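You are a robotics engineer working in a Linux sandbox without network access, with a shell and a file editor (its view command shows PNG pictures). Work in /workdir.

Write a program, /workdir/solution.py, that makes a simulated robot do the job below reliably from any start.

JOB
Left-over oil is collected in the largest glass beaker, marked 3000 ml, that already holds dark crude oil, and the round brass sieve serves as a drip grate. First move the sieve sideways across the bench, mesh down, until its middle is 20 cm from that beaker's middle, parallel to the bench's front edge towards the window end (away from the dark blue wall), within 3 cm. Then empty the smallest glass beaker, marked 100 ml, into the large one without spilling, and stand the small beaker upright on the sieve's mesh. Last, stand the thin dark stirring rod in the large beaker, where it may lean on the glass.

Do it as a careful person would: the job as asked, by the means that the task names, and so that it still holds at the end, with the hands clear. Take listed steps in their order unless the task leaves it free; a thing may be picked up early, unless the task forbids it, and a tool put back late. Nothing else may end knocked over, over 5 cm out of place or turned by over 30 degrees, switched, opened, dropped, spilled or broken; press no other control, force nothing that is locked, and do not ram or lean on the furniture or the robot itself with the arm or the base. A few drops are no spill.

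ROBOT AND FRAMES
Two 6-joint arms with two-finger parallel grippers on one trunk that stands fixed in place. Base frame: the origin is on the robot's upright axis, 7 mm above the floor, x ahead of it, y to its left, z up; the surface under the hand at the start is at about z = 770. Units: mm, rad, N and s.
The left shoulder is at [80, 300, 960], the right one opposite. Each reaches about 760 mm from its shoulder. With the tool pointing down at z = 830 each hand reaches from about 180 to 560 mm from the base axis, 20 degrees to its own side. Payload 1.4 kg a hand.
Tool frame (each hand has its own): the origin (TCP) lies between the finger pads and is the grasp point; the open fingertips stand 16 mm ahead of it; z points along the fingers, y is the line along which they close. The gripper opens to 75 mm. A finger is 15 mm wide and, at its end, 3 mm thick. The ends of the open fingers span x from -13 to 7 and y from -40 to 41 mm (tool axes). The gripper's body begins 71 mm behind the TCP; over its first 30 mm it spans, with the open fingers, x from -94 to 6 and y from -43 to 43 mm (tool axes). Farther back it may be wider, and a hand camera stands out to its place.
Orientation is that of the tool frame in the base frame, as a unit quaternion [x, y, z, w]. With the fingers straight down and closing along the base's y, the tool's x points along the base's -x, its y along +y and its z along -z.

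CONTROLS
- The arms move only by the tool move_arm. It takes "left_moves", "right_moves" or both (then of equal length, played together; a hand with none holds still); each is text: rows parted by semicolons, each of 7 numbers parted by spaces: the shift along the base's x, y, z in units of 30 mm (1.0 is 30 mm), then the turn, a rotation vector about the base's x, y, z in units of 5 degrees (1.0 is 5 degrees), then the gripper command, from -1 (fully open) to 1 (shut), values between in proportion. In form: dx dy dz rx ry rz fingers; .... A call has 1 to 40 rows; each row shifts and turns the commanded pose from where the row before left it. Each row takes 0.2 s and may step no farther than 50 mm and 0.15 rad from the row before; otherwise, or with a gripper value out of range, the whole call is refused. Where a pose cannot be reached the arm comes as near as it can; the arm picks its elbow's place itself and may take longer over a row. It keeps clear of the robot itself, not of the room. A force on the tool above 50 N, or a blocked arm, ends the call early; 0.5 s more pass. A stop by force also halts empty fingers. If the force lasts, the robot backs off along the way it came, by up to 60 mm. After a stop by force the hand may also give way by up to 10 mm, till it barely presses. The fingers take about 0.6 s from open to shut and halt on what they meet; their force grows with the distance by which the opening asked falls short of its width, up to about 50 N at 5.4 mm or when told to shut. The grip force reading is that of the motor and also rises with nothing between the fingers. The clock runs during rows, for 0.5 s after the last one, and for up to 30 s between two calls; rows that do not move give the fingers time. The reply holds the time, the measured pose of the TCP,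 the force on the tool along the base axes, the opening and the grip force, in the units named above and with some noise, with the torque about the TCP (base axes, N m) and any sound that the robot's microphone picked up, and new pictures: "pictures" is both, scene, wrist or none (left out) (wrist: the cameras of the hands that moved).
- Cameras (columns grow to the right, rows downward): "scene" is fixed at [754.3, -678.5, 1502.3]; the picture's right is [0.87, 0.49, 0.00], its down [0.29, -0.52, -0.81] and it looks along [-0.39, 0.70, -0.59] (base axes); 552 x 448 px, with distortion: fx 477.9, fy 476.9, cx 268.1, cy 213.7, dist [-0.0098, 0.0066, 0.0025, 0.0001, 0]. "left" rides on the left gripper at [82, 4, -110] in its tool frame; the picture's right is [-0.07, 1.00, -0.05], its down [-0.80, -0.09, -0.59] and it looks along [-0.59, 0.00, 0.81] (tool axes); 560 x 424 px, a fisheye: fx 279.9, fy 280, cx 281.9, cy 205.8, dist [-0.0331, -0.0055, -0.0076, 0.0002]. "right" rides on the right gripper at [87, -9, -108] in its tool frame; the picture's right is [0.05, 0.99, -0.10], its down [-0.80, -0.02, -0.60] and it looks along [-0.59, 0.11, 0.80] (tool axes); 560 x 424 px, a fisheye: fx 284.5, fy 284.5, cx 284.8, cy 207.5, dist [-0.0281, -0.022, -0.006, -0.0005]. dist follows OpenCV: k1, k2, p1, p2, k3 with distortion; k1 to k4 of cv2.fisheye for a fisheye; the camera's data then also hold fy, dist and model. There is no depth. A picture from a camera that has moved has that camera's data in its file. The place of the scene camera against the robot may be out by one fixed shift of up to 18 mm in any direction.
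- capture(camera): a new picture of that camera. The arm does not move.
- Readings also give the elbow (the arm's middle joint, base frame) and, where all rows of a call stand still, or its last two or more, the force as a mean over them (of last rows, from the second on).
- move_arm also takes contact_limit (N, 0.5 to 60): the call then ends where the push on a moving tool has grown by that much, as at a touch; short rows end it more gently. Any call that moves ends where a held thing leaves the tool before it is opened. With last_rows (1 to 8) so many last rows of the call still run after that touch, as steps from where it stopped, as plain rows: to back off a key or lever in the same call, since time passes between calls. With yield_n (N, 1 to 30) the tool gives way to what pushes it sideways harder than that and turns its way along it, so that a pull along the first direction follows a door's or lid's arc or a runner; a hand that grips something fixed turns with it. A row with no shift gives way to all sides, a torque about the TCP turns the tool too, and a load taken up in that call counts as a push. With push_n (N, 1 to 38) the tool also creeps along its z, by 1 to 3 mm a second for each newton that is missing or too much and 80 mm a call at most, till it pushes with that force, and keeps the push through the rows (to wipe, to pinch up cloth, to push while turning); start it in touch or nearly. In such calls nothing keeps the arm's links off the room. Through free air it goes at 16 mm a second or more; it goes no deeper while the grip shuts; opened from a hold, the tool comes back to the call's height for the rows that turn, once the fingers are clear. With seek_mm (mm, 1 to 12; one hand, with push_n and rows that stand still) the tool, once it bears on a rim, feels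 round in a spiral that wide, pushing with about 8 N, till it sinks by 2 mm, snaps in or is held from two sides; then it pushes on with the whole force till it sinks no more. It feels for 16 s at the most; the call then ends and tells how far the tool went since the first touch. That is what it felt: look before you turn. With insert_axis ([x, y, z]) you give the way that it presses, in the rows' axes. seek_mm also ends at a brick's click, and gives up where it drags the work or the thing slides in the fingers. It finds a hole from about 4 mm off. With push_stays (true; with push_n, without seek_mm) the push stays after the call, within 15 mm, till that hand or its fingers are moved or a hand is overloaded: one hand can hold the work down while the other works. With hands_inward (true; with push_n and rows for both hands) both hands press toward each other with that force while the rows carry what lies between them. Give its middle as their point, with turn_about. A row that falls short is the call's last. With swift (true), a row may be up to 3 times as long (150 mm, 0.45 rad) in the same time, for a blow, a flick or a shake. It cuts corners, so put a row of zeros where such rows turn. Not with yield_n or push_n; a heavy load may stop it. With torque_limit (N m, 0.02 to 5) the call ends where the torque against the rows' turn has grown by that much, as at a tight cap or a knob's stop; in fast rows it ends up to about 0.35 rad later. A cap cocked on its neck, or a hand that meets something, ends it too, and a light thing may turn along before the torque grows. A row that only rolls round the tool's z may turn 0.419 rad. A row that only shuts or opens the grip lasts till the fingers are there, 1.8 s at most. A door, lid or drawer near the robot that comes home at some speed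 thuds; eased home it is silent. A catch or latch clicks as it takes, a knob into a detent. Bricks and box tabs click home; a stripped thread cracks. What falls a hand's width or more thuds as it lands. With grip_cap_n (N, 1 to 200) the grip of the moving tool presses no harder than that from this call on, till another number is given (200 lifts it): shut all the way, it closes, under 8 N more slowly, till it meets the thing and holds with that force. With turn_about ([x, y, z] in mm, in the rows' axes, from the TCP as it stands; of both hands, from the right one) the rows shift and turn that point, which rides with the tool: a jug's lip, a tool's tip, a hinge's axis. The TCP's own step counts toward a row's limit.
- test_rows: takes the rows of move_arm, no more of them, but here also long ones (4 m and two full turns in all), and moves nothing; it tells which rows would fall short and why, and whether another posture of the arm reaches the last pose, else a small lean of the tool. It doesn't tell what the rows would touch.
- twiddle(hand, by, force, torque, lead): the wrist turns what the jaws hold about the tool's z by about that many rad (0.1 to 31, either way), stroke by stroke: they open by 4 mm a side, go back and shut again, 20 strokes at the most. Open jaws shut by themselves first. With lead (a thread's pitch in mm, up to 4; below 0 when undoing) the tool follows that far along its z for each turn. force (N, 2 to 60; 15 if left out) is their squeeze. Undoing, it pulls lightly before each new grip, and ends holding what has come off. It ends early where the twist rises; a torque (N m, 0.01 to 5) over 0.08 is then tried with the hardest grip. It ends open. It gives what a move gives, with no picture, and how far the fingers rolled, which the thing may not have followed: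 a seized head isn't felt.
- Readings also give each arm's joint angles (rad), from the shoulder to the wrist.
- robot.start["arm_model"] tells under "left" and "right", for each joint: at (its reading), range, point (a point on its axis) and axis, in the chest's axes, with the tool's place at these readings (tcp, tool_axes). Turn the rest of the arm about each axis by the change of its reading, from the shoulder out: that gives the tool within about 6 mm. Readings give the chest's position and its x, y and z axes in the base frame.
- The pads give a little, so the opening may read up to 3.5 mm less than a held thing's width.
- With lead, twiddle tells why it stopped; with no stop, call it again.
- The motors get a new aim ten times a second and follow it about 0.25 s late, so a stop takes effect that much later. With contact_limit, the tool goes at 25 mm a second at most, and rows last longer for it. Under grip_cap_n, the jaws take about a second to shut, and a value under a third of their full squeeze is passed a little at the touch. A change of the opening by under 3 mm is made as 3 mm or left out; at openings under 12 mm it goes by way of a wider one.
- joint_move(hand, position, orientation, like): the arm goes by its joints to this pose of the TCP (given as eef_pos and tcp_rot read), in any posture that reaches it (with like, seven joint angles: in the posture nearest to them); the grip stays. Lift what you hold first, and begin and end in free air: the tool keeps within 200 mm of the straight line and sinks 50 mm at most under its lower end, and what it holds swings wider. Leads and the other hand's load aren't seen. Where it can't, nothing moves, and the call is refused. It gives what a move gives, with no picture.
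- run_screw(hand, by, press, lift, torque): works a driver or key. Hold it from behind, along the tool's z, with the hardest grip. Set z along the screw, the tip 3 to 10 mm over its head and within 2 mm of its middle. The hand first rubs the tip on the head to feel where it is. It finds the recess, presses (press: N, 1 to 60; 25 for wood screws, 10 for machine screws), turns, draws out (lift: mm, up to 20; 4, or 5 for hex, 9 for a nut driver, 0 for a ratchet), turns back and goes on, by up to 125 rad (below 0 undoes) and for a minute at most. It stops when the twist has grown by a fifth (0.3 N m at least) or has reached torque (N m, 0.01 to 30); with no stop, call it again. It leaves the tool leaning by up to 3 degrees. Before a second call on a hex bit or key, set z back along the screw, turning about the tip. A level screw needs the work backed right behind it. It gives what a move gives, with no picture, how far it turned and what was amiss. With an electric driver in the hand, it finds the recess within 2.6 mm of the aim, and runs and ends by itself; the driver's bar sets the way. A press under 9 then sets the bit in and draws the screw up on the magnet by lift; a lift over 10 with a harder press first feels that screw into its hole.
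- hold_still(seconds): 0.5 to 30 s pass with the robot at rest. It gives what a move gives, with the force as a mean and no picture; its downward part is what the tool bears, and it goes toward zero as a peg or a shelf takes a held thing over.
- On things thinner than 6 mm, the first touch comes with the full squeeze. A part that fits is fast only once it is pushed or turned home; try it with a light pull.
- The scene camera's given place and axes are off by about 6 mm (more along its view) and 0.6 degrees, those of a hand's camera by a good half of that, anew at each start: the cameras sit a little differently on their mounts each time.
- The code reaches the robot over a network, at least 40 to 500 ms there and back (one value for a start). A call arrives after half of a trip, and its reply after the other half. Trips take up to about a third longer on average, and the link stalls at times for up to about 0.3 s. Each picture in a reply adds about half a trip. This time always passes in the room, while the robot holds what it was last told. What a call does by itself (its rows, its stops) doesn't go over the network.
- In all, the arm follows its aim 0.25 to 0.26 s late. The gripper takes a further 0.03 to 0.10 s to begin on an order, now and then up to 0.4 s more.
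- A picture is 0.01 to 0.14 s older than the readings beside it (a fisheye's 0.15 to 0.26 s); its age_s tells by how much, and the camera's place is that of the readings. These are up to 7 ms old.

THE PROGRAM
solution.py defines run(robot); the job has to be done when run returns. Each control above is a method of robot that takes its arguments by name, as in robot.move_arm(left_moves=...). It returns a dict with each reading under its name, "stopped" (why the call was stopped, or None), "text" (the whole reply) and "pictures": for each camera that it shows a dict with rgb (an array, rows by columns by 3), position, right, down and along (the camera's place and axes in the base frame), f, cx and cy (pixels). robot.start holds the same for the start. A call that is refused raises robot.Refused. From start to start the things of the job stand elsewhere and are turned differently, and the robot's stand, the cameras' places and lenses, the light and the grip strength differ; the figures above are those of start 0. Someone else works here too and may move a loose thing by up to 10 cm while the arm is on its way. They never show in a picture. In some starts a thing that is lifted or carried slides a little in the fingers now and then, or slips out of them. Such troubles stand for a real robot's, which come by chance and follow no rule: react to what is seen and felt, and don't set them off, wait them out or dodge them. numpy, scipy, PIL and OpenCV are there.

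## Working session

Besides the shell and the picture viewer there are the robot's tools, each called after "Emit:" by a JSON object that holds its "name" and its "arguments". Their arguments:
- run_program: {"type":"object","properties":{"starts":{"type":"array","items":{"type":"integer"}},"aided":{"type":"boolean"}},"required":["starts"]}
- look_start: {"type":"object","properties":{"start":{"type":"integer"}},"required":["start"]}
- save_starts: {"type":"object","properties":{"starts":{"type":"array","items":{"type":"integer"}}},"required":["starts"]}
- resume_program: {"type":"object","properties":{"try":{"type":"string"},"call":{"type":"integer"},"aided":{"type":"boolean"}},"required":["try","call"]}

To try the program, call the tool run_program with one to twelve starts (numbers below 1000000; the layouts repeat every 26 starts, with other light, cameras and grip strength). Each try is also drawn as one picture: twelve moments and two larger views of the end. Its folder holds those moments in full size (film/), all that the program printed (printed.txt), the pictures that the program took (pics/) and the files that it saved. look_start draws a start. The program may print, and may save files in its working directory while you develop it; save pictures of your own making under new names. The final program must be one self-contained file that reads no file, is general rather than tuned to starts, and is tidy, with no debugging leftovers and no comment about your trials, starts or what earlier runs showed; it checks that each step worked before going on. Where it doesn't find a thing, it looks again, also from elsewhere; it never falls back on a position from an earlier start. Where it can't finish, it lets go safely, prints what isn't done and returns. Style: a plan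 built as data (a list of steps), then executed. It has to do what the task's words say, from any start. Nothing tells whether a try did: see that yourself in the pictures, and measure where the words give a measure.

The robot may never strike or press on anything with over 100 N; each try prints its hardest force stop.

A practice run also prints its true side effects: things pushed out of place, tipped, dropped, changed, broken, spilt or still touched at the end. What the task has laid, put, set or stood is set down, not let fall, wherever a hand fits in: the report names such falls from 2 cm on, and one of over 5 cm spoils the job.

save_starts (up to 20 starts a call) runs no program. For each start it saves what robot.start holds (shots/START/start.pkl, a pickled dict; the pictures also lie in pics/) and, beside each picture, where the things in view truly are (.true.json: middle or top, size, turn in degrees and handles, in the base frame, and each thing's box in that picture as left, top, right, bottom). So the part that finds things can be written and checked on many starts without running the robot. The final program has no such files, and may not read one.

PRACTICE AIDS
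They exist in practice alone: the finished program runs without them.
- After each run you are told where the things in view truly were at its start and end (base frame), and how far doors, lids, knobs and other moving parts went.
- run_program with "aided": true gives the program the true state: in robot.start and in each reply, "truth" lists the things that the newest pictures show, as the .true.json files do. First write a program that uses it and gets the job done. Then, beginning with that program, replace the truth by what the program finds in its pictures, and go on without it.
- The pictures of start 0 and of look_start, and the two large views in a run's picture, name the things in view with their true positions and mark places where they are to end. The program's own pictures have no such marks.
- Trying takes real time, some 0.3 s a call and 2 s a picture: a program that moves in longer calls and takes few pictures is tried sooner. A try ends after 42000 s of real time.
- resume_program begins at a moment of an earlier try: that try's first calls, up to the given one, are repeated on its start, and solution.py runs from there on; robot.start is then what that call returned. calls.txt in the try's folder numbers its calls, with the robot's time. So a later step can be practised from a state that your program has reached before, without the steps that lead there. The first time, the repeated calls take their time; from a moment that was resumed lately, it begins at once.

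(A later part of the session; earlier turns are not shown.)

```bash
cd /workdir && wc -l dev/parts/*.py && cat dev/build.sh
```

```text
  130 dev/parts/10_geometry.py
  166 dev/parts/20_arm.py
  287 dev/parts/30_views.py
  320 dev/parts/40_finding.py
  141 dev/parts/50_room.py
  244 dev/parts/60_planning.py
   99 dev/parts/70_body.py
  294 dev/parts/80_job.py
 1681 total
#!/bin/sh
# build.sh [final]
cd /workdir; cat dev/parts/*.py > solution.py
[ "$1" = final ] || cat dev/wrap.py >> solution.py
python3 -m py_compile solution.py && wc -l solution.py
```

```bash
cd /workdir && cat dev/parts/80_job.py
```

```text
# ---------------------------------------------------------------------------- the job

LOOKOUTS = ((10, 0, 85, 83, 0, 0), (5, -12, 82, 78, -25, 55), (25, 22, 50, 83, 0, 0),
            (38, -25, 97, 78, 10, -55))
TITLES = {"sieve": "the sieve", "large": "the large beaker", "small": "the small beaker", "rod": "the rod"}
STOPOVERS = {"small": [plan_between_hands], "rod": [plan_rod_laid_anew], "sieve": []}
NEARBY, FAR_AND_WIDE = 140.0, 350.0
ATTEMPTS = 4


class Job:
    """What the robot knows and has done, with the steps of the job and their checks."""

    def __init__(self, robot):
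        self.body = Body(robot)
        self.arms = self.body.arms
        self.calibration = Calibration(self.arms)
        self.album = [View(name, picture, self.arms) for name, picture in robot.start["pictures"].items()]
        self.room = None
        self.attempts = Counter()
        self.grasps = {}
        self.unseen = set()  # things whose place no picture has confirmed
        self.poured = False

    # ------------------------------------------------------------------------ looking

    def pictures(self, *cameras):
        views = self.body.pictures(*cameras)
        for view in views:
            self.calibration.add(view)
        return views

    def find(self, name, views, edge, known=None, reach=0):
        """A thing on the bench, or None if the views don't show it well."""
        bench = self.calibration.bench
        if name == "rod":
            grid = Grid.around(known.middle, known.length / 2 + reach, 2.0) if known else WORK_AREA
            thing, score = find_rod(views, bench, edge, grid, known)
        else:
            step = 2.0 if name == "small" else 3.0
            grid = Grid.around(known.top, known.radius + reach, step) if known else Grid(*SEARCHED, step)
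            thing, score = find_round(name, views, bench, grid, known)
        return thing if score >= LEAST_SCORE else None

    def find_again(self, name, views, reach):
        things, standing = self.room.things, None
        if name == "rod" and name in self.grasps and apart(things[name].middle, things["large"].top) < 120:
            standing = find_standing_rod(views, self.album, self.room.bench, things["large"],
                                         things[name].length)
        return standing or self.find(name, views, self.room.edge, things[name], reach)

    def update(self, views, wanted, reach):
        """Take the things' places and the hands' holds from these views; tells whether any has changed."""
        changed = False
        for name, old in self.room.things.items():
            arm = self.holder(name)
            if arm:
                hold = find_hold(views, arm)
                changed |= hold is not arm.load.hold
                arm.load = arm.load._replace(hold=hold)
            elif not (name == "rod" and self.rod_is_in_beaker()):
                new = self.find_again(name, views, reach if name == wanted else NEARBY)
                shift = norm(new.middle - old.middle) if new else 0
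                if new and (name in self.unseen or shift > (30 if name == "rod" else 10)):
                    self.room.things[name] = new
                    self.unseen.discard(name)
                    changed |= shift > 8
        if "rod" not in self.unseen and not self.rod_is_in_beaker():
            self.album += views
        self.room.widen_zone()
        return changed

    def look(self, wanted=None):
        """Look at everything, and from elsewhere till the wanted thing shows; tells of any change."""
        self.unseen |= {wanted} - {None}
        views = self.pictures("scene", *HANDS)
        changed = self.update(views, wanted, NEARBY)
        if wanted in self.unseen:
            for posture, arm in itertools.product(LOOKOUTS, self.arms.values()):
                if wanted in self.unseen and not arm.load:
                    with contextlib.suppress(Trouble):
                        self.travel(arm, arm.posture(posture))
                        views = views[1:] + self.pictures(arm.name)
                        changed |= self.update(views, wanted, FAR_AND_WIDE)
            self.park()
        if wanted in self.unseen:
            raise Trouble("%s is not to be seen as it should be" % TITLES[wanted])
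        return changed

    # ------------------------------------------------------------------------ handling

    def holder(self, name):
        return first(arm for arm in self.arms.values() if arm.load and arm.load.name == name)

    def travel(self, arm, goal):
        if norm(goal - arm.goal) > 0.002:
            way = self.room.route(arm, arm.goal, goal, max(arm.opening, arm.aimed_opening), arm.load)
            if not way:
                raise Trouble("the %s arm finds no free way" % arm.name)
            self.body.follow(arm, way, CAREFUL if arm.load else BRISK)

    def park(self, but=None):
        for arm in self.arms.values():
            if arm is not but and not arm.load:
                arm.aimed_opening = 0
                self.travel(arm, arm.posture(REST))

    def back_off(self, arm, shift):
        way = map(arm.joints_for, through(arm.tool, arm.tool.shifted(shift))[1:])
        self.body.follow(arm, [arm.goal] + [q for q in way if q is not None], SLOW)

    def line_up(self, make_plan, wanted):
        """Go to where a planned way begins and look; plan anew for as long as things change."""
        plan, changed = None, True
        for _ in range(6):
            plan = make_plan() or not changed and plan
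            if not plan:
                return None
            self.park(but=plan.arm)
            if not plan.arm.load:
                plan.arm.aimed_opening = OPENINGS[wanted]
            self.travel(plan.arm, plan.way[0])
            if not changed:
                return plan
            changed = self.look(wanted)
        raise Trouble("the things don't stay in their places")

    def take(self, name, wishes):
        """Grasp and lift a thing so that the first possible of these lists of uses can follow."""
        if name in self.unseen:
            self.look(name)
        plan = self.line_up(lambda: first(plan_taking(self.room, name, uses) for uses in wishes), name)
        if not plan:
            raise Trouble("no hand can get hold of " + TITLES[name])
        arm, way, grasp, lift = plan
        self.body.follow(arm, way[:-1] if grasp.grounded else way, SLOW)
        self.body.settle(arm)
        if grasp.grounded:
            self.body.touch_down(arm)
        self.unseen.add(name)
        self.body.set_fingers(arm, 0)
        if not arm.grips(grasp.load):
            raise Trouble("the fingers have missed " + TITLES[name])
        arm.load, self.grasps[name] = grasp.load, grasp
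        self.body.follow(arm, lift[1:], SLOW)
        return arm

    def put(self, plan):
        """Follow a planned way, set the load down by touch, let go, and see where it stands."""
        arm, name = plan.arm, plan.arm.load.name
        self.body.follow(arm, plan.way[:-1], SLOW)
        self.body.settle(arm, 4.0)
        self.body.touch_down(arm)
        self.room.receive(arm)
        self.body.set_fingers(arm, plan.opening)
        self.back_off(arm, plan.back)
        self.park()
        self.look(name)

    def put_aside(self, arm, *uses):
        """Set the load down on the bench as the first possible use says, or else where it was taken."""
        grasp = self.grasps[arm.load.name]
        plan = self.line_up(lambda: first(self.planned(arm, use) for use in uses)
                            or plan_return(self.room, arm, grasp), None)
        if not plan:
            raise Trouble("there is no place to set down " + TITLES[arm.load.name])
        self.put(plan)

    def planned(self, arm, use):
        return use(self.room, arm, arm.load, arm.true_links(arm.goal).tool @ arm.load.hold.inverse())

    def bring(self, name, use, target, *later):
        """Hold a thing where its use at the target begins, by way of a new grasp if need be."""
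        self.empty_hands(but=name)
        wishes = [[use, *later]] * bool(later) + [[use]] + [[stopover] for stopover in STOPOVERS[name]]
        for _ in range(3):
            arm = self.holder(name) or self.take(name, wishes)
            plan = self.line_up(lambda: self.planned(arm, use), target)
            if plan:
                return plan
            self.put_aside(arm, *STOPOVERS[name])
        raise Trouble(TITLES[name] + " cannot be brought to where it belongs")

    def empty_hands(self, but=None):
        for arm in self.arms.values():
            if arm.load and arm.load.name != but:
                self.put_aside(arm)

    def recover(self):
        """After trouble: take away the hands that hold nothing, and see where things are now."""
        for arm in self.arms.values():
            if arm.load and not arm.grips(arm.load):
                self.room.receive(arm)
            if not arm.load and arm.tool.p[2] < self.room.bench + 260:
                at_beaker = apart(arm.tool.p, self.room.things["small"].top) < 45
                self.body.set_fingers(arm, FULL_OPEN if at_beaker else max(arm.opening, ROD_RELEASE))
                self.back_off(arm, 40 * UP - 45 * arm.tool.R[:, 2])
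        self.park()
        self.look()

    # ------------------------------------------------------------------------ steps and checks

    def survey(self):
        """Each further survey adds pictures from farther out to the sides."""
        arms, swing = self.arms.values(), 10 * (sum(self.attempts.values()) - 1)
        self.body.together({arm: arm.goal + np.array([0, -10, -20, 18, 0, 0]) * DEG for arm in arms})
        for posture in [*(np.array(LOOKOUTS) - [swing, 0, 0, 0, 0, 0]), REST]:
            self.body.together({arm: arm.posture(posture) for arm in arms})
            self.album += self.body.pictures(*HANDS)
        self.album += self.body.pictures("scene")
        if not self.calibration.survey(self.album):
            raise Trouble("the two hands' pictures don't match")
        edge = find_edge(self.album, self.calibration.bench)
        things = {name: self.find(name, self.album, edge) for name in TITLES}
        for name, thing in things.items():
            if not thing:
                raise Trouble(TITLES[name] + " is not to be seen")
        self.room = Room(self.arms, self.calibration.bench, edge, things)

    def knows_bench(self):
        return self.room is not None

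    def move_sieve(self):
        self.put(self.bring("sieve", plan_sieve_move, "large"))

    def sieve_is_placed(self):
        miss = apart(self.room.things["sieve"].top, sieve_goal(self.room))
        return "sieve" not in self.unseen and miss < (26 if self.poured else 20)

    def pour(self):
        arm, way = self.bring("small", plan_pour, "large", plan_on_mesh)
        try:
            for piece in np.array_split(way, 6):
                self.body.follow(arm, piece, SLOW)
            self.body.wait(4)
        finally:
            if arm.grips(arm.load):
                reached = np.argmin(norm(way - arm.q))
                self.body.follow(arm, way[reached::-1], CAREFUL)
        views = self.pictures(arm.name, "scene")
        arm.load = arm.load._replace(hold=find_hold(views, arm))
        self.poured = not holds_oil(views[0])

    def has_poured(self):
        return self.poured

    def stand_beaker(self):
        self.put(self.bring("small", plan_on_mesh, "sieve"))

    def beaker_is_on_mesh(self):
        return "small" not in self.unseen and self.room.within(self.room.things["small"].top, "sieve")

    def stand_rod(self):
        self.put(self.bring("rod", plan_rod_in_beaker, "large"))

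    def rod_is_in_beaker(self):
        rod = self.room.things["rod"]
        return "rod" not in self.unseen and rod.along[2] > 0.3 and self.room.within(rod.middle, "large")

    def carry_out(self, plan):
        """Keep doing the first step whose check does not hold; gives the steps that are left undone."""
        while True:
            undone = list(itertools.dropwhile(lambda step: step.check(self), plan))
            if not undone or self.attempts[undone[0]] == ATTEMPTS:
                break
            self.attempts[undone[0]] += 1
            self.attempt(undone[0].what, undone[0].do)
        self.attempt("let go", Job.empty_hands)
        return undone

    def attempt(self, what, do):
        try:
            do(self)
        except Trouble as trouble:
            print("Trouble while trying to %s: %s." % (what, trouble))
            if self.knows_bench():
                with contextlib.suppress(Trouble):
                    self.recover()


Step = namedtuple("Step", "what do check")

PLAN = [
    Step("look over the bench", Job.survey, Job.knows_bench),
    Step("move the sieve to 20 cm beside the large beaker", Job.move_sieve, Job.sieve_is_placed),
    Step("empty the small beaker into the large one", Job.pour, Job.has_poured),
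    Step("stand the small beaker on the sieve's mesh", Job.stand_beaker, Job.beaker_is_on_mesh),
    Step("stand the rod in the large beaker", Job.stand_rod, Job.rod_is_in_beaker),
]


def run(robot):
    undone = Job(robot).carry_out(PLAN)
    print("Not done: %s." % "; ".join(step.what for step in undone) if undone else "The job is done.")
```

```bash
cd /workdir && cat dev/parts/10_geometry.py dev/parts/20_arm.py dev/parts/50_room.py
```

```text
"""Collect left-over oil: move the sieve, empty the small beaker, stand it on the mesh, stow the rod.

The hands first look at the bench from several postures. Its speckled top ties all pictures
together, which gives the bench's height and the errors of the arms and cameras. The things are
then found by their rims and edges, and looked at again just before each grasp. The job itself is
the list PLAN at the end of this file. Units: mm, rad, N; all places are in the base frame.
"""
import contextlib
import copy
import itertools
import math
from collections import Counter, namedtuple

import cv2
import numpy as np
from scipy.optimize import minimize
from scipy.sparse.csgraph import dijkstra
from scipy.spatial.distance import cdist
from scipy.spatial.transform import Rotation

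DEG = math.pi / 180
UP = np.array([0.0, 0.0, 1.0])
HANDS = ("left", "right")


class Trouble(Exception):
    """A step cannot go on as planned."""


def first(candidates):
    return next(filter(None, candidates), None)


# ---------------------------------------------------------------------------- geometry

def turn(vector):
    return cv2.Rodrigues(np.asarray(vector, float))[0]


def turn_of(matrix):
    return Rotation.from_matrix(matrix).as_rotvec()


def about_x(angle):
    c, s = math.cos(angle), math.sin(angle)
    return np.array([[1, 0, 0], [0, c, -s], [0, s, c]])


def about_y(angle):
    c, s = math.cos(angle), math.sin(angle)
    return np.array([[c, 0, s], [0, 1, 0], [-s, 0, c]])


def about_z(angle):
    c, s = math.cos(angle), math.sin(angle)
    return np.array([[c, -s, 0], [s, c, 0], [0, 0, 1]])


def level(angle):
    """The level unit vector (or vectors) with this bearing."""
    return np.stack([np.cos(angle), np.sin(angle), np.zeros_like(angle)], -1)


def bearing(vector):
    return math.atan2(vector[1], vector[0])


def norm(vectors):
    return np.linalg.norm(vectors, axis=-1)


def unit(vectors):
    return vectors / norm(vectors)[..., None]


def at_height(point, z):
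    return np.array([point[0], point[1], z])


def apart(a, b):
    """The level distance between two points."""
    return math.hypot(a[0] - b[0], a[1] - b[1])


def ring(count):
    return level(np.arange(count) * 2 * math.pi / count)


def polyline(corners, spacing):
    """Points along the lines through the corners, at most so far apart."""
    corners = np.asarray(corners, float)
    legs = [np.linspace(a, b, int(norm(b - a) / spacing) + 1, endpoint=False)
            for a, b in zip(corners, corners[1:])]
    return np.vstack(legs + [corners[-1:]])


def attitude(heading, pitch):
    """Tool axes with the fingers pointing so far below level and closing level, camera below."""
    return about_z(heading) @ about_y(math.pi / 2 + pitch)


class Pose(namedtuple("Pose", "p R")):
    """A place p and axes R (as columns)."""

    def __matmul__(self, other):
        return Pose(self.p + self.R @ other.p, self.R @ other.R)

    def inverse(self):
        return Pose(-self.R.T @ self.p, self.R.T)

    def carry(self, points):
        return self.p + np.asarray(points) @ self.R.T

    def shifted(self, shift):
        return Pose(self.p + shift, self.R)

    def toward(self, other, share):
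        spin = turn(share * turn_of(other.R @ self.R.T))
        return Pose(self.p + share * (other.p - self.p), spin @ self.R)


def through(*corners):
    """Close poses along the straight ways from each of these poses to the next."""
    poses = [corners[0]]
    for a, b in zip(corners, corners[1:]):
        count = int(max(norm(b.p - a.p), 120 * norm(turn_of(b.R @ a.R.T))) / 8) + 1
        poses += [a.toward(b, (k + 1) / count) for k in range(count)]
    return poses


# ---------------------------------------------------------------------------- the arm

SHOULDER_OUT, UPPER_ARM, FOREARM, WRIST_LINK = 20.0, 264.0, 252.25, 74.0
ELBOW_STRAIGHT = 0.2402
WRIST_TO_TCP = np.array([44.0, 0.0, 166.3])
JOINT_LOW = np.array([-100, -80, 26, -85, -85, -115]) * DEG
JOINT_HIGH = np.array([100, 112, 168, 85, 85, 115]) * DEG
FRICTION_LAG = np.array([0.22, 0.5, 0.42, 0.6, 0.28, 0.3]) * DEG
LINK_WEIGHTS = np.array([12.0, 9.0, 5.0, 9.0])
FULL_OPEN = 75.0
GRIP_WIDTHS = {"sieve": (0.8, 14), "small": (38, 64), "rod": (1.5, 12)}

# One finger in tool axes, with y counted from the face of its pad.
FINGER_OUTER_EDGE = [(6, 23.3, -70), (6, 23.3, -48), (6, 8.3, -11), (6, 3.3, 16)]
FINGER_BACK_EDGE = [(-2, 0, 16), (-18.4, 0.7, 0), (-51.5, 2.5, -40), (-76, 4, -70)]
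FINGER = np.vstack([polyline(FINGER_OUTER_EDGE, 4), polyline(FINGER_BACK_EDGE, 5),
                    polyline([(6, 4, -70), (6, 0, 16)], 4),
                    polyline([(-2, 3.3, 16), (-27, 8.3, -11), (-76, 23.3, -70)], 6)])
PALM = np.vstack([polyline([(6, -43, z), (6, 43, z), (-94, 43, z), (-94, -43, z), (6, -43, z)], 9)
                  for z in (-64, -90)])
BARREL = polyline([(-44, 0, -100), (-44, 0, -185)], 22)

# What is estimated for each arm, as slices of its error vector, with the expected spread of each.
JOINT_OFFSET, SAG, SHIFT, MOUNT_SHIFT, MOUNT_TURN = (
    slice(0, 6), slice(6, 10), slice(10, 13), slice(13, 16), slice(16, 19))
ARM_SPREAD = np.r_[np.array([0.5, 0.6, 0.6, 2.5, 2.5, 3.5]) * DEG,
                   np.array([0.04, 0.06, 0.25, 0.25]) * DEG, [2.0] * 3, [0.7] * 3, [0.3 * DEG] * 3]
USUAL_SAG = np.array([0.03, 0.03, 0.35, 0.35]) * DEG

Links = namedtuple("Links", "shoulder elbow wrist knuckle plane wrist_axes tool")


class Arm:
    """One arm's kinematics: as its motors read it, and as it truly stands."""

    def __init__(self, name, start):
        self.name = name
        axes = np.array(start["arm_model"][name]["point"]) + start["chest position"]
        self.hub = at_height(axes[0], axes[1][2])
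        self.expected = np.zeros(len(ARM_SPREAD))
        self.expected[SAG] = USUAL_SAG
        self.errors = self.expected.copy()
        self.read(start)
        self.home = self.goal = self.q
        self.aim, self.aimed_opening = self.reading, self.opening
        self.lead, self.droop = np.zeros(6), np.zeros(6)
        self.camera = self.reading.inverse().carry(start["pictures"][name]["position"])
        self.load = None
        self._zero = (None, None)

    def read(self, reply):
        a, side = reply[self.name + "_joint angles"], 1 if self.name == "right" else -1
        self.q = np.array([side * a[0], a[1], a[3], a[4], side * (a[5] - math.pi / 2), side * a[6]])
        self.reading = Pose(np.array(reply[self.name + "_eef_pos"], float),
                            Rotation.from_quat(reply[self.name + "_tcp_rot"]).as_matrix())
        self.opening = reply[self.name + "_grip_width"]
        self.force = np.array(reply[self.name + "_contact_force"], float)

    def posture(self, degrees):
        """Joint readings that are given for the right arm, mirrored for the left."""
        return np.array(degrees) * DEG * (1 if self.name == "right" else [-1, 1, 1, 1, -1, -1])

    def links(self, q):
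        plane = about_z(q[0])
        out = plane[:, 0]
        fore = q[1] + q[2] - ELBOW_STRAIGHT
        shoulder = self.hub + SHOULDER_OUT * out
        elbow = shoulder + UPPER_ARM * (math.sin(q[1]) * out + math.cos(q[1]) * UP)
        wrist = elbow + FOREARM * (math.sin(fore) * out + math.cos(fore) * UP)
        wrist_axes = plane @ about_y(q[1] + q[2] + q[3])
        knuckle = wrist + WRIST_LINK * wrist_axes[:, 2]
        axes = wrist_axes @ about_x(q[4]) @ about_z(q[5])
        return Links(shoulder, elbow, wrist, knuckle, plane, wrist_axes,
                     Pose(knuckle + axes @ WRIST_TO_TCP, axes))

    def _bend(self, q, errors):
        """How far each joint truly stands from its reading: a fixed offset and sag under weight."""
        k = self.links(q)
        joints = np.array([k.shoulder, k.elbow, k.wrist, k.knuckle, k.knuckle + 100 * k.tool.R[:, 2]])
        middles = (joints[:-1] + joints[1:]) / 2
        bend = errors[JOINT_OFFSET].copy()
        for j, axis in enumerate([k.plane[:, 1]] * 3 + [k.wrist_axes[:, 0]]):
            lever = LINK_WEIGHTS[j:] @ (middles[j:] - joints[j]) / 1000
            bend[j + 1] += errors[SAG][j] * (lever[0] * axis[1] - lever[1] * axis[0])
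        return bend

    def _shift(self, errors):
        """The readings of the tool's place are zeroed in the starting posture."""
        if self._zero[0] != errors.tobytes():
            bent = self.links(self.home + self._bend(self.home, errors)).tool.p
            self._zero = (errors.tobytes(), errors[SHIFT] + self.links(self.home).tool.p - bent)
        return self._zero[1]

    def true_links(self, q, errors=None):
        errors = self.errors if errors is None else errors
        k, shift = self.links(q + self._bend(q, errors)), self._shift(errors)
        return Links(k.shoulder + shift, k.elbow + shift, k.wrist + shift, k.knuckle + shift,
                     k.plane, k.wrist_axes, k.tool.shifted(shift))

    @property
    def tool(self):
        """Where the tool truly is now."""
        return self.true_links(self.q).tool.shifted(self.reading.p - self.links(self.q).tool.p)

    def joints_for(self, pose, leeway=0.0):
        """The joint readings that truly put the tool at this pose, or None."""
        knuckle = pose.p - self._shift(self.errors) - pose.R @ WRIST_TO_TCP - self.hub
        swing = bearing(knuckle)
        axes = about_z(-swing) @ pose.R
        yaw = -math.asin(max(-1.0, min(1.0, axes[1, 2])))
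        pitch = math.atan2(axes[0, 2], axes[2, 2]) % (2 * math.pi)
        out = math.hypot(knuckle[0], knuckle[1]) - SHOULDER_OUT - WRIST_LINK * math.sin(pitch)
        up = knuckle[2] - WRIST_LINK * math.cos(pitch)
        cosine = (out ** 2 + up ** 2 - UPPER_ARM ** 2 - FOREARM ** 2) / (2 * UPPER_ARM * FOREARM)
        if abs(cosine) > 1:
            return None
        fold = math.acos(cosine)
        lean = math.atan2(out, up) - math.atan2(FOREARM * math.sin(fold), UPPER_ARM + FOREARM * cosine)
        rolled = about_x(-yaw) @ about_y(-pitch) @ axes
        elbow = fold + ELBOW_STRAIGHT
        q = np.array([swing, lean, elbow, pitch - lean - elbow, yaw, bearing(rolled[:, 0])])
        if (q < JOINT_LOW - 0.2).any() or (q > JOINT_HIGH + 0.2).any():
            return None
        q -= self._bend(q, self.errors)
        return q if np.minimum(q - JOINT_LOW, JOINT_HIGH - q).min() >= leeway else None

    def row_to(self, q):
        """The row of move_arm toward this posture; it leads by what friction and the load hold back."""
        step = q - self.goal
        self.lead += np.clip(np.sign(step) * FRICTION_LAG - self.lead, -2 * abs(step), 2 * abs(step))
        aim = self.links(q + self.lead + self.droop).tool
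        row = [*(aim.p - self.aim.p) / 30, *turn_of(aim.R @ self.aim.R.T) / (5 * DEG),
               1 - 2 * min(self.aimed_opening / FULL_OPEN, 1)]
        self.goal, self.aim = q, aim
        return " ".join("%.5f" % value for value in row)

    def relax(self):
        """Make the posture that the arm has reached its goal, so that it presses on nothing."""
        self.goal, self.lead, self.droop = self.q, np.zeros(6), np.zeros(6)

    def grips(self, load):
        narrowest, widest = GRIP_WIDTHS[load.name]
        return narrowest < self.opening < widest

    def parts(self, q, opening, load=None):
        """The arm's shape by name: convex parts, each as points and the radius around them."""
        k = self.true_links(q)
        finger = FINGER + [0, opening / 2, 0]
        housing = self.camera + [6, 0, -9]
        motor = k.knuckle - 70 * k.wrist_axes[:, 0]
        parts = {
            "finger": (k.tool.carry(finger), 0),
            "thumb": (k.tool.carry(finger * [1, -1, 1]), 0),
            "palm": (k.tool.carry(PALM), 1),
            "barrel": (k.tool.carry(BARREL), 31),
            "camera": (k.tool.carry(housing + [[0, -5, 0], [0, 5, 0]]), 16),
            "stalk": (k.tool.carry(np.linspace([-20, 0, housing[2]], housing, 12)), 6),
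            "motor": (np.array([k.wrist, (k.wrist + motor) / 2, motor]), 42),
            "forearm": (np.linspace(k.elbow, k.wrist, 8), 42),
            "upper arm": (np.linspace(k.shoulder, k.elbow, 7)[1:], 42),
        }
        if load:
            parts["load"] = ((k.tool @ load.hold.inverse()).carry(load.shape), 0)
        return parts


# ---------------------------------------------------------------------------- keeping clear

PLATFORM_FRONT, PLATFORM_TOP = 165.0, 862.0
NIMBLE_PARTS = ("finger", "thumb", "load")
NIMBLE_MARGIN, BULKY_MARGIN, TRAVEL_MARGIN = 4.0, 9.0, 22.0
ZONE_MARGINS, ZONE_HEIGHTS = np.array([90.0, 330.0, 125.0]), np.array([230.0, 230.0, 600.0])
REST = (-30, -35, 100, 65, -20, -60)

# A thing in the hand: the tool's pose and the thing's outline, in axes that stand on its foot.
Load = namedtuple("Load", "name hold shape")


class Room:
    """What is known of the bench and the things on it, and ways that keep clear of them."""

    def __init__(self, arms, bench, edge, things):
        self.arms, self.bench, self.edge, self.things = arms, bench, edge, things
        self.zone = np.full(3, -np.inf)
        self.doubt = 0.0  # mm; a room that is only foreseen asks for more leeway
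        self._idle = {}
        self.widen_zone()

    def _zone_axes(self):
        aside = np.cross(UP, self.edge.inward)
        return np.array([-aside, aside, self.edge.inward]).T

    def widen_zone(self):
        """Other things may stand anywhere but around the job's own: to the right, left and behind."""
        reached = np.array([thing.middle for thing in self.things.values()]) @ self._zone_axes()
        self.zone = np.maximum(self.zone, reached.max(0) + ZONE_MARGINS)

    def changed(self, doubt=0.0, **things):
        """The room as it would be with some things elsewhere, or (None) taken away."""
        room = copy.copy(self)
        room.doubt += doubt
        room.things = {name: thing for name, thing in {**self.things, **things}.items() if thing}
        return room

    def within(self, point, name):
        return apart(point, self.things[name].top) < self.things[name].radius

    def carried(self, load):
        """The names of the things that go along with a load."""
        if load and load.name == "sieve" and self.within(self.things["small"].top, "sieve"):
            return ["sieve", "small"]
        return [load.name] if load else []

    def receive(self, arm):
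        """Take over the thing that has left this hand, on whatever lies under it."""
        (name, hold, shape), arm.load, arm.droop = arm.load, None, np.zeros(6)
        pose = arm.tool @ hold.inverse()
        if name == "rod":
            rod = Rod(*pose.carry(shape[[0, -1]]))
            if not self.within(rod.near, "large"):
                middle, half = at_height(rod.middle, self.bench + ROD_RADIUS), rod.length / 2
                rod = Rod(*(middle + np.outer([-half, half], level(bearing(rod.along)))))
            self.things[name] = rod
        else:
            ground = self.bench + MESH_HEIGHT * (name == "small" and self.within(pose.p, "sieve"))
            self.things[name] = Round(at_height(pose.p, ground + shape[-1, 2]), shape[0, 0])

    def _idle_arm(self, arm):
        """The other arm, as balls."""
        other = next(a for a in self.arms.values() if a is not arm)
        key = other.q.tobytes()
        if key not in self._idle:
            self._idle[key] = np.vstack([np.c_[points, np.full(len(points), max(radius, 25))][::1 + len(points) // 9]
                                         for points, radius in other.parts(other.q, other.opening, other.load).values()])
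        return self._idle[key]

    def clearance(self, arm, q, opening, load=None, grounded=False):
        """The least room to spare around the arm; if grounded, fingers and load may touch the bench."""
        parts = arm.parts(q, opening, load)
        points = np.vstack([part[0] for part in parts.values()])
        counts = [len(part[0]) for part in parts.values()]
        nimble = np.repeat([name in NIMBLE_PARTS for name in parts], counts)
        needed = np.repeat([part[1] for part in parts.values()], counts) + np.where(nimble, NIMBLE_MARGIN, BULKY_MARGIN)
        balls, height = self._idle_arm(arm), points[:, 2] - self.bench
        before_edge = self.edge.offset - points @ self.edge.inward
        carried = self.carried(load)
        gaps = [thing.gaps(points) for name, thing in self.things.items() if name not in carried]
        gaps += [np.where(nimble & grounded, np.inf, np.maximum(height, before_edge)),
                 np.maximum(np.maximum(self.zone - points @ self._zone_axes(),
                                       height[:, None] - ZONE_HEIGHTS).min(1), before_edge + 30),
                 np.maximum(points[:, 2] - PLATFORM_TOP, points[:, 0] - PLATFORM_FRONT),
                 (cdist(points, balls[:, :3]) - balls[:, 3]).min(1)]
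        return (np.min(gaps, 0) - needed).min()

    def trace(self, arm, corners, opening, load=None, grounded=False):
        """Postures that take the load, or else the tool, straight through these poses, or None."""
        def posture(pose):
            q = arm.joints_for(pose @ load.hold if load else pose, self.doubt * DEG)
            return None if q is None or self.clearance(arm, q, opening, load, grounded) < self.doubt else q

        if any(posture(pose) is None for pose in corners[::-1]):
            return None
        poses = through(*corners)
        way = list(itertools.takewhile(lambda q: q is not None, map(posture, poses)))
        return way if len(way) == len(poses) else None

    def route(self, arm, start, goal, opening, load=None):
        """A short, roomy way between two postures that keeps a beaker or sieve upright, or None."""
        ends = [(arm.true_links(q).tool, self.clearance(arm, q, opening, load)) for q in (start, goal)]

        def roomy(q, care):
            tool = arm.true_links(q).tool
            if load and load.name != "rod":
                upright = [(pose.R @ load.hold.R.T)[2, 2] for pose in (tool, ends[0][0], ends[1][0])]
                if upright[0] < min(upright[1:]) - 0.008:
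                    return False
            eased = [spare - 2 + 0.15 * care * norm(tool.p - end.p) for end, spare in ends]
            return self.clearance(arm, q, opening, load) >= min(care * TRAVEL_MARGIN, *eased)

        def waypoints():
            for where, how in ((0, 0), (1, 1), (0.5, 0.5), (0, 0.5), (1, 0.5), (0, 1), (1, 0)):
                place, axes = (arm.true_links(start + share * (goal - start)).tool for share in (where, how))
                for rise, back in itertools.product((0, 60, 130, 220, 320), (-70, 0, 70, 150)):
                    shift = rise * UP - back * level(bearing(place.p - arm.hub))
                    yield arm.joints_for(Pose(place.p + shift, axes.R))

        for care in (1.0, 0.5, 0.1):
            nodes = np.array([start, goal] + [q for q in waypoints() if q is not None and roomy(q, care)])
            lengths, passable = cdist(nodes, nodes) + 0.2, set()
            for _ in range(400):
                before, path = dijkstra(lengths, indices=0, return_predecessors=True)[1], [1]
                while path[0] > 0:
                    path.insert(0, before[path[0]])
                if path[0] < 0:
                    break
                untried = [leg for leg in zip(path, path[1:]) if leg not in passable]
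                if not untried:
                    return list(polyline(nodes[path], 0.02))
                for a, b in untried:
                    way = polyline(nodes[[a, b]], 0.02)
                    if all(roomy(q, care) for q in itertools.chain(way[3::8], way)):
                        passable.add((a, b))
                    else:
                        lengths[a, b] = lengths[b, a] = np.inf
        return None
```

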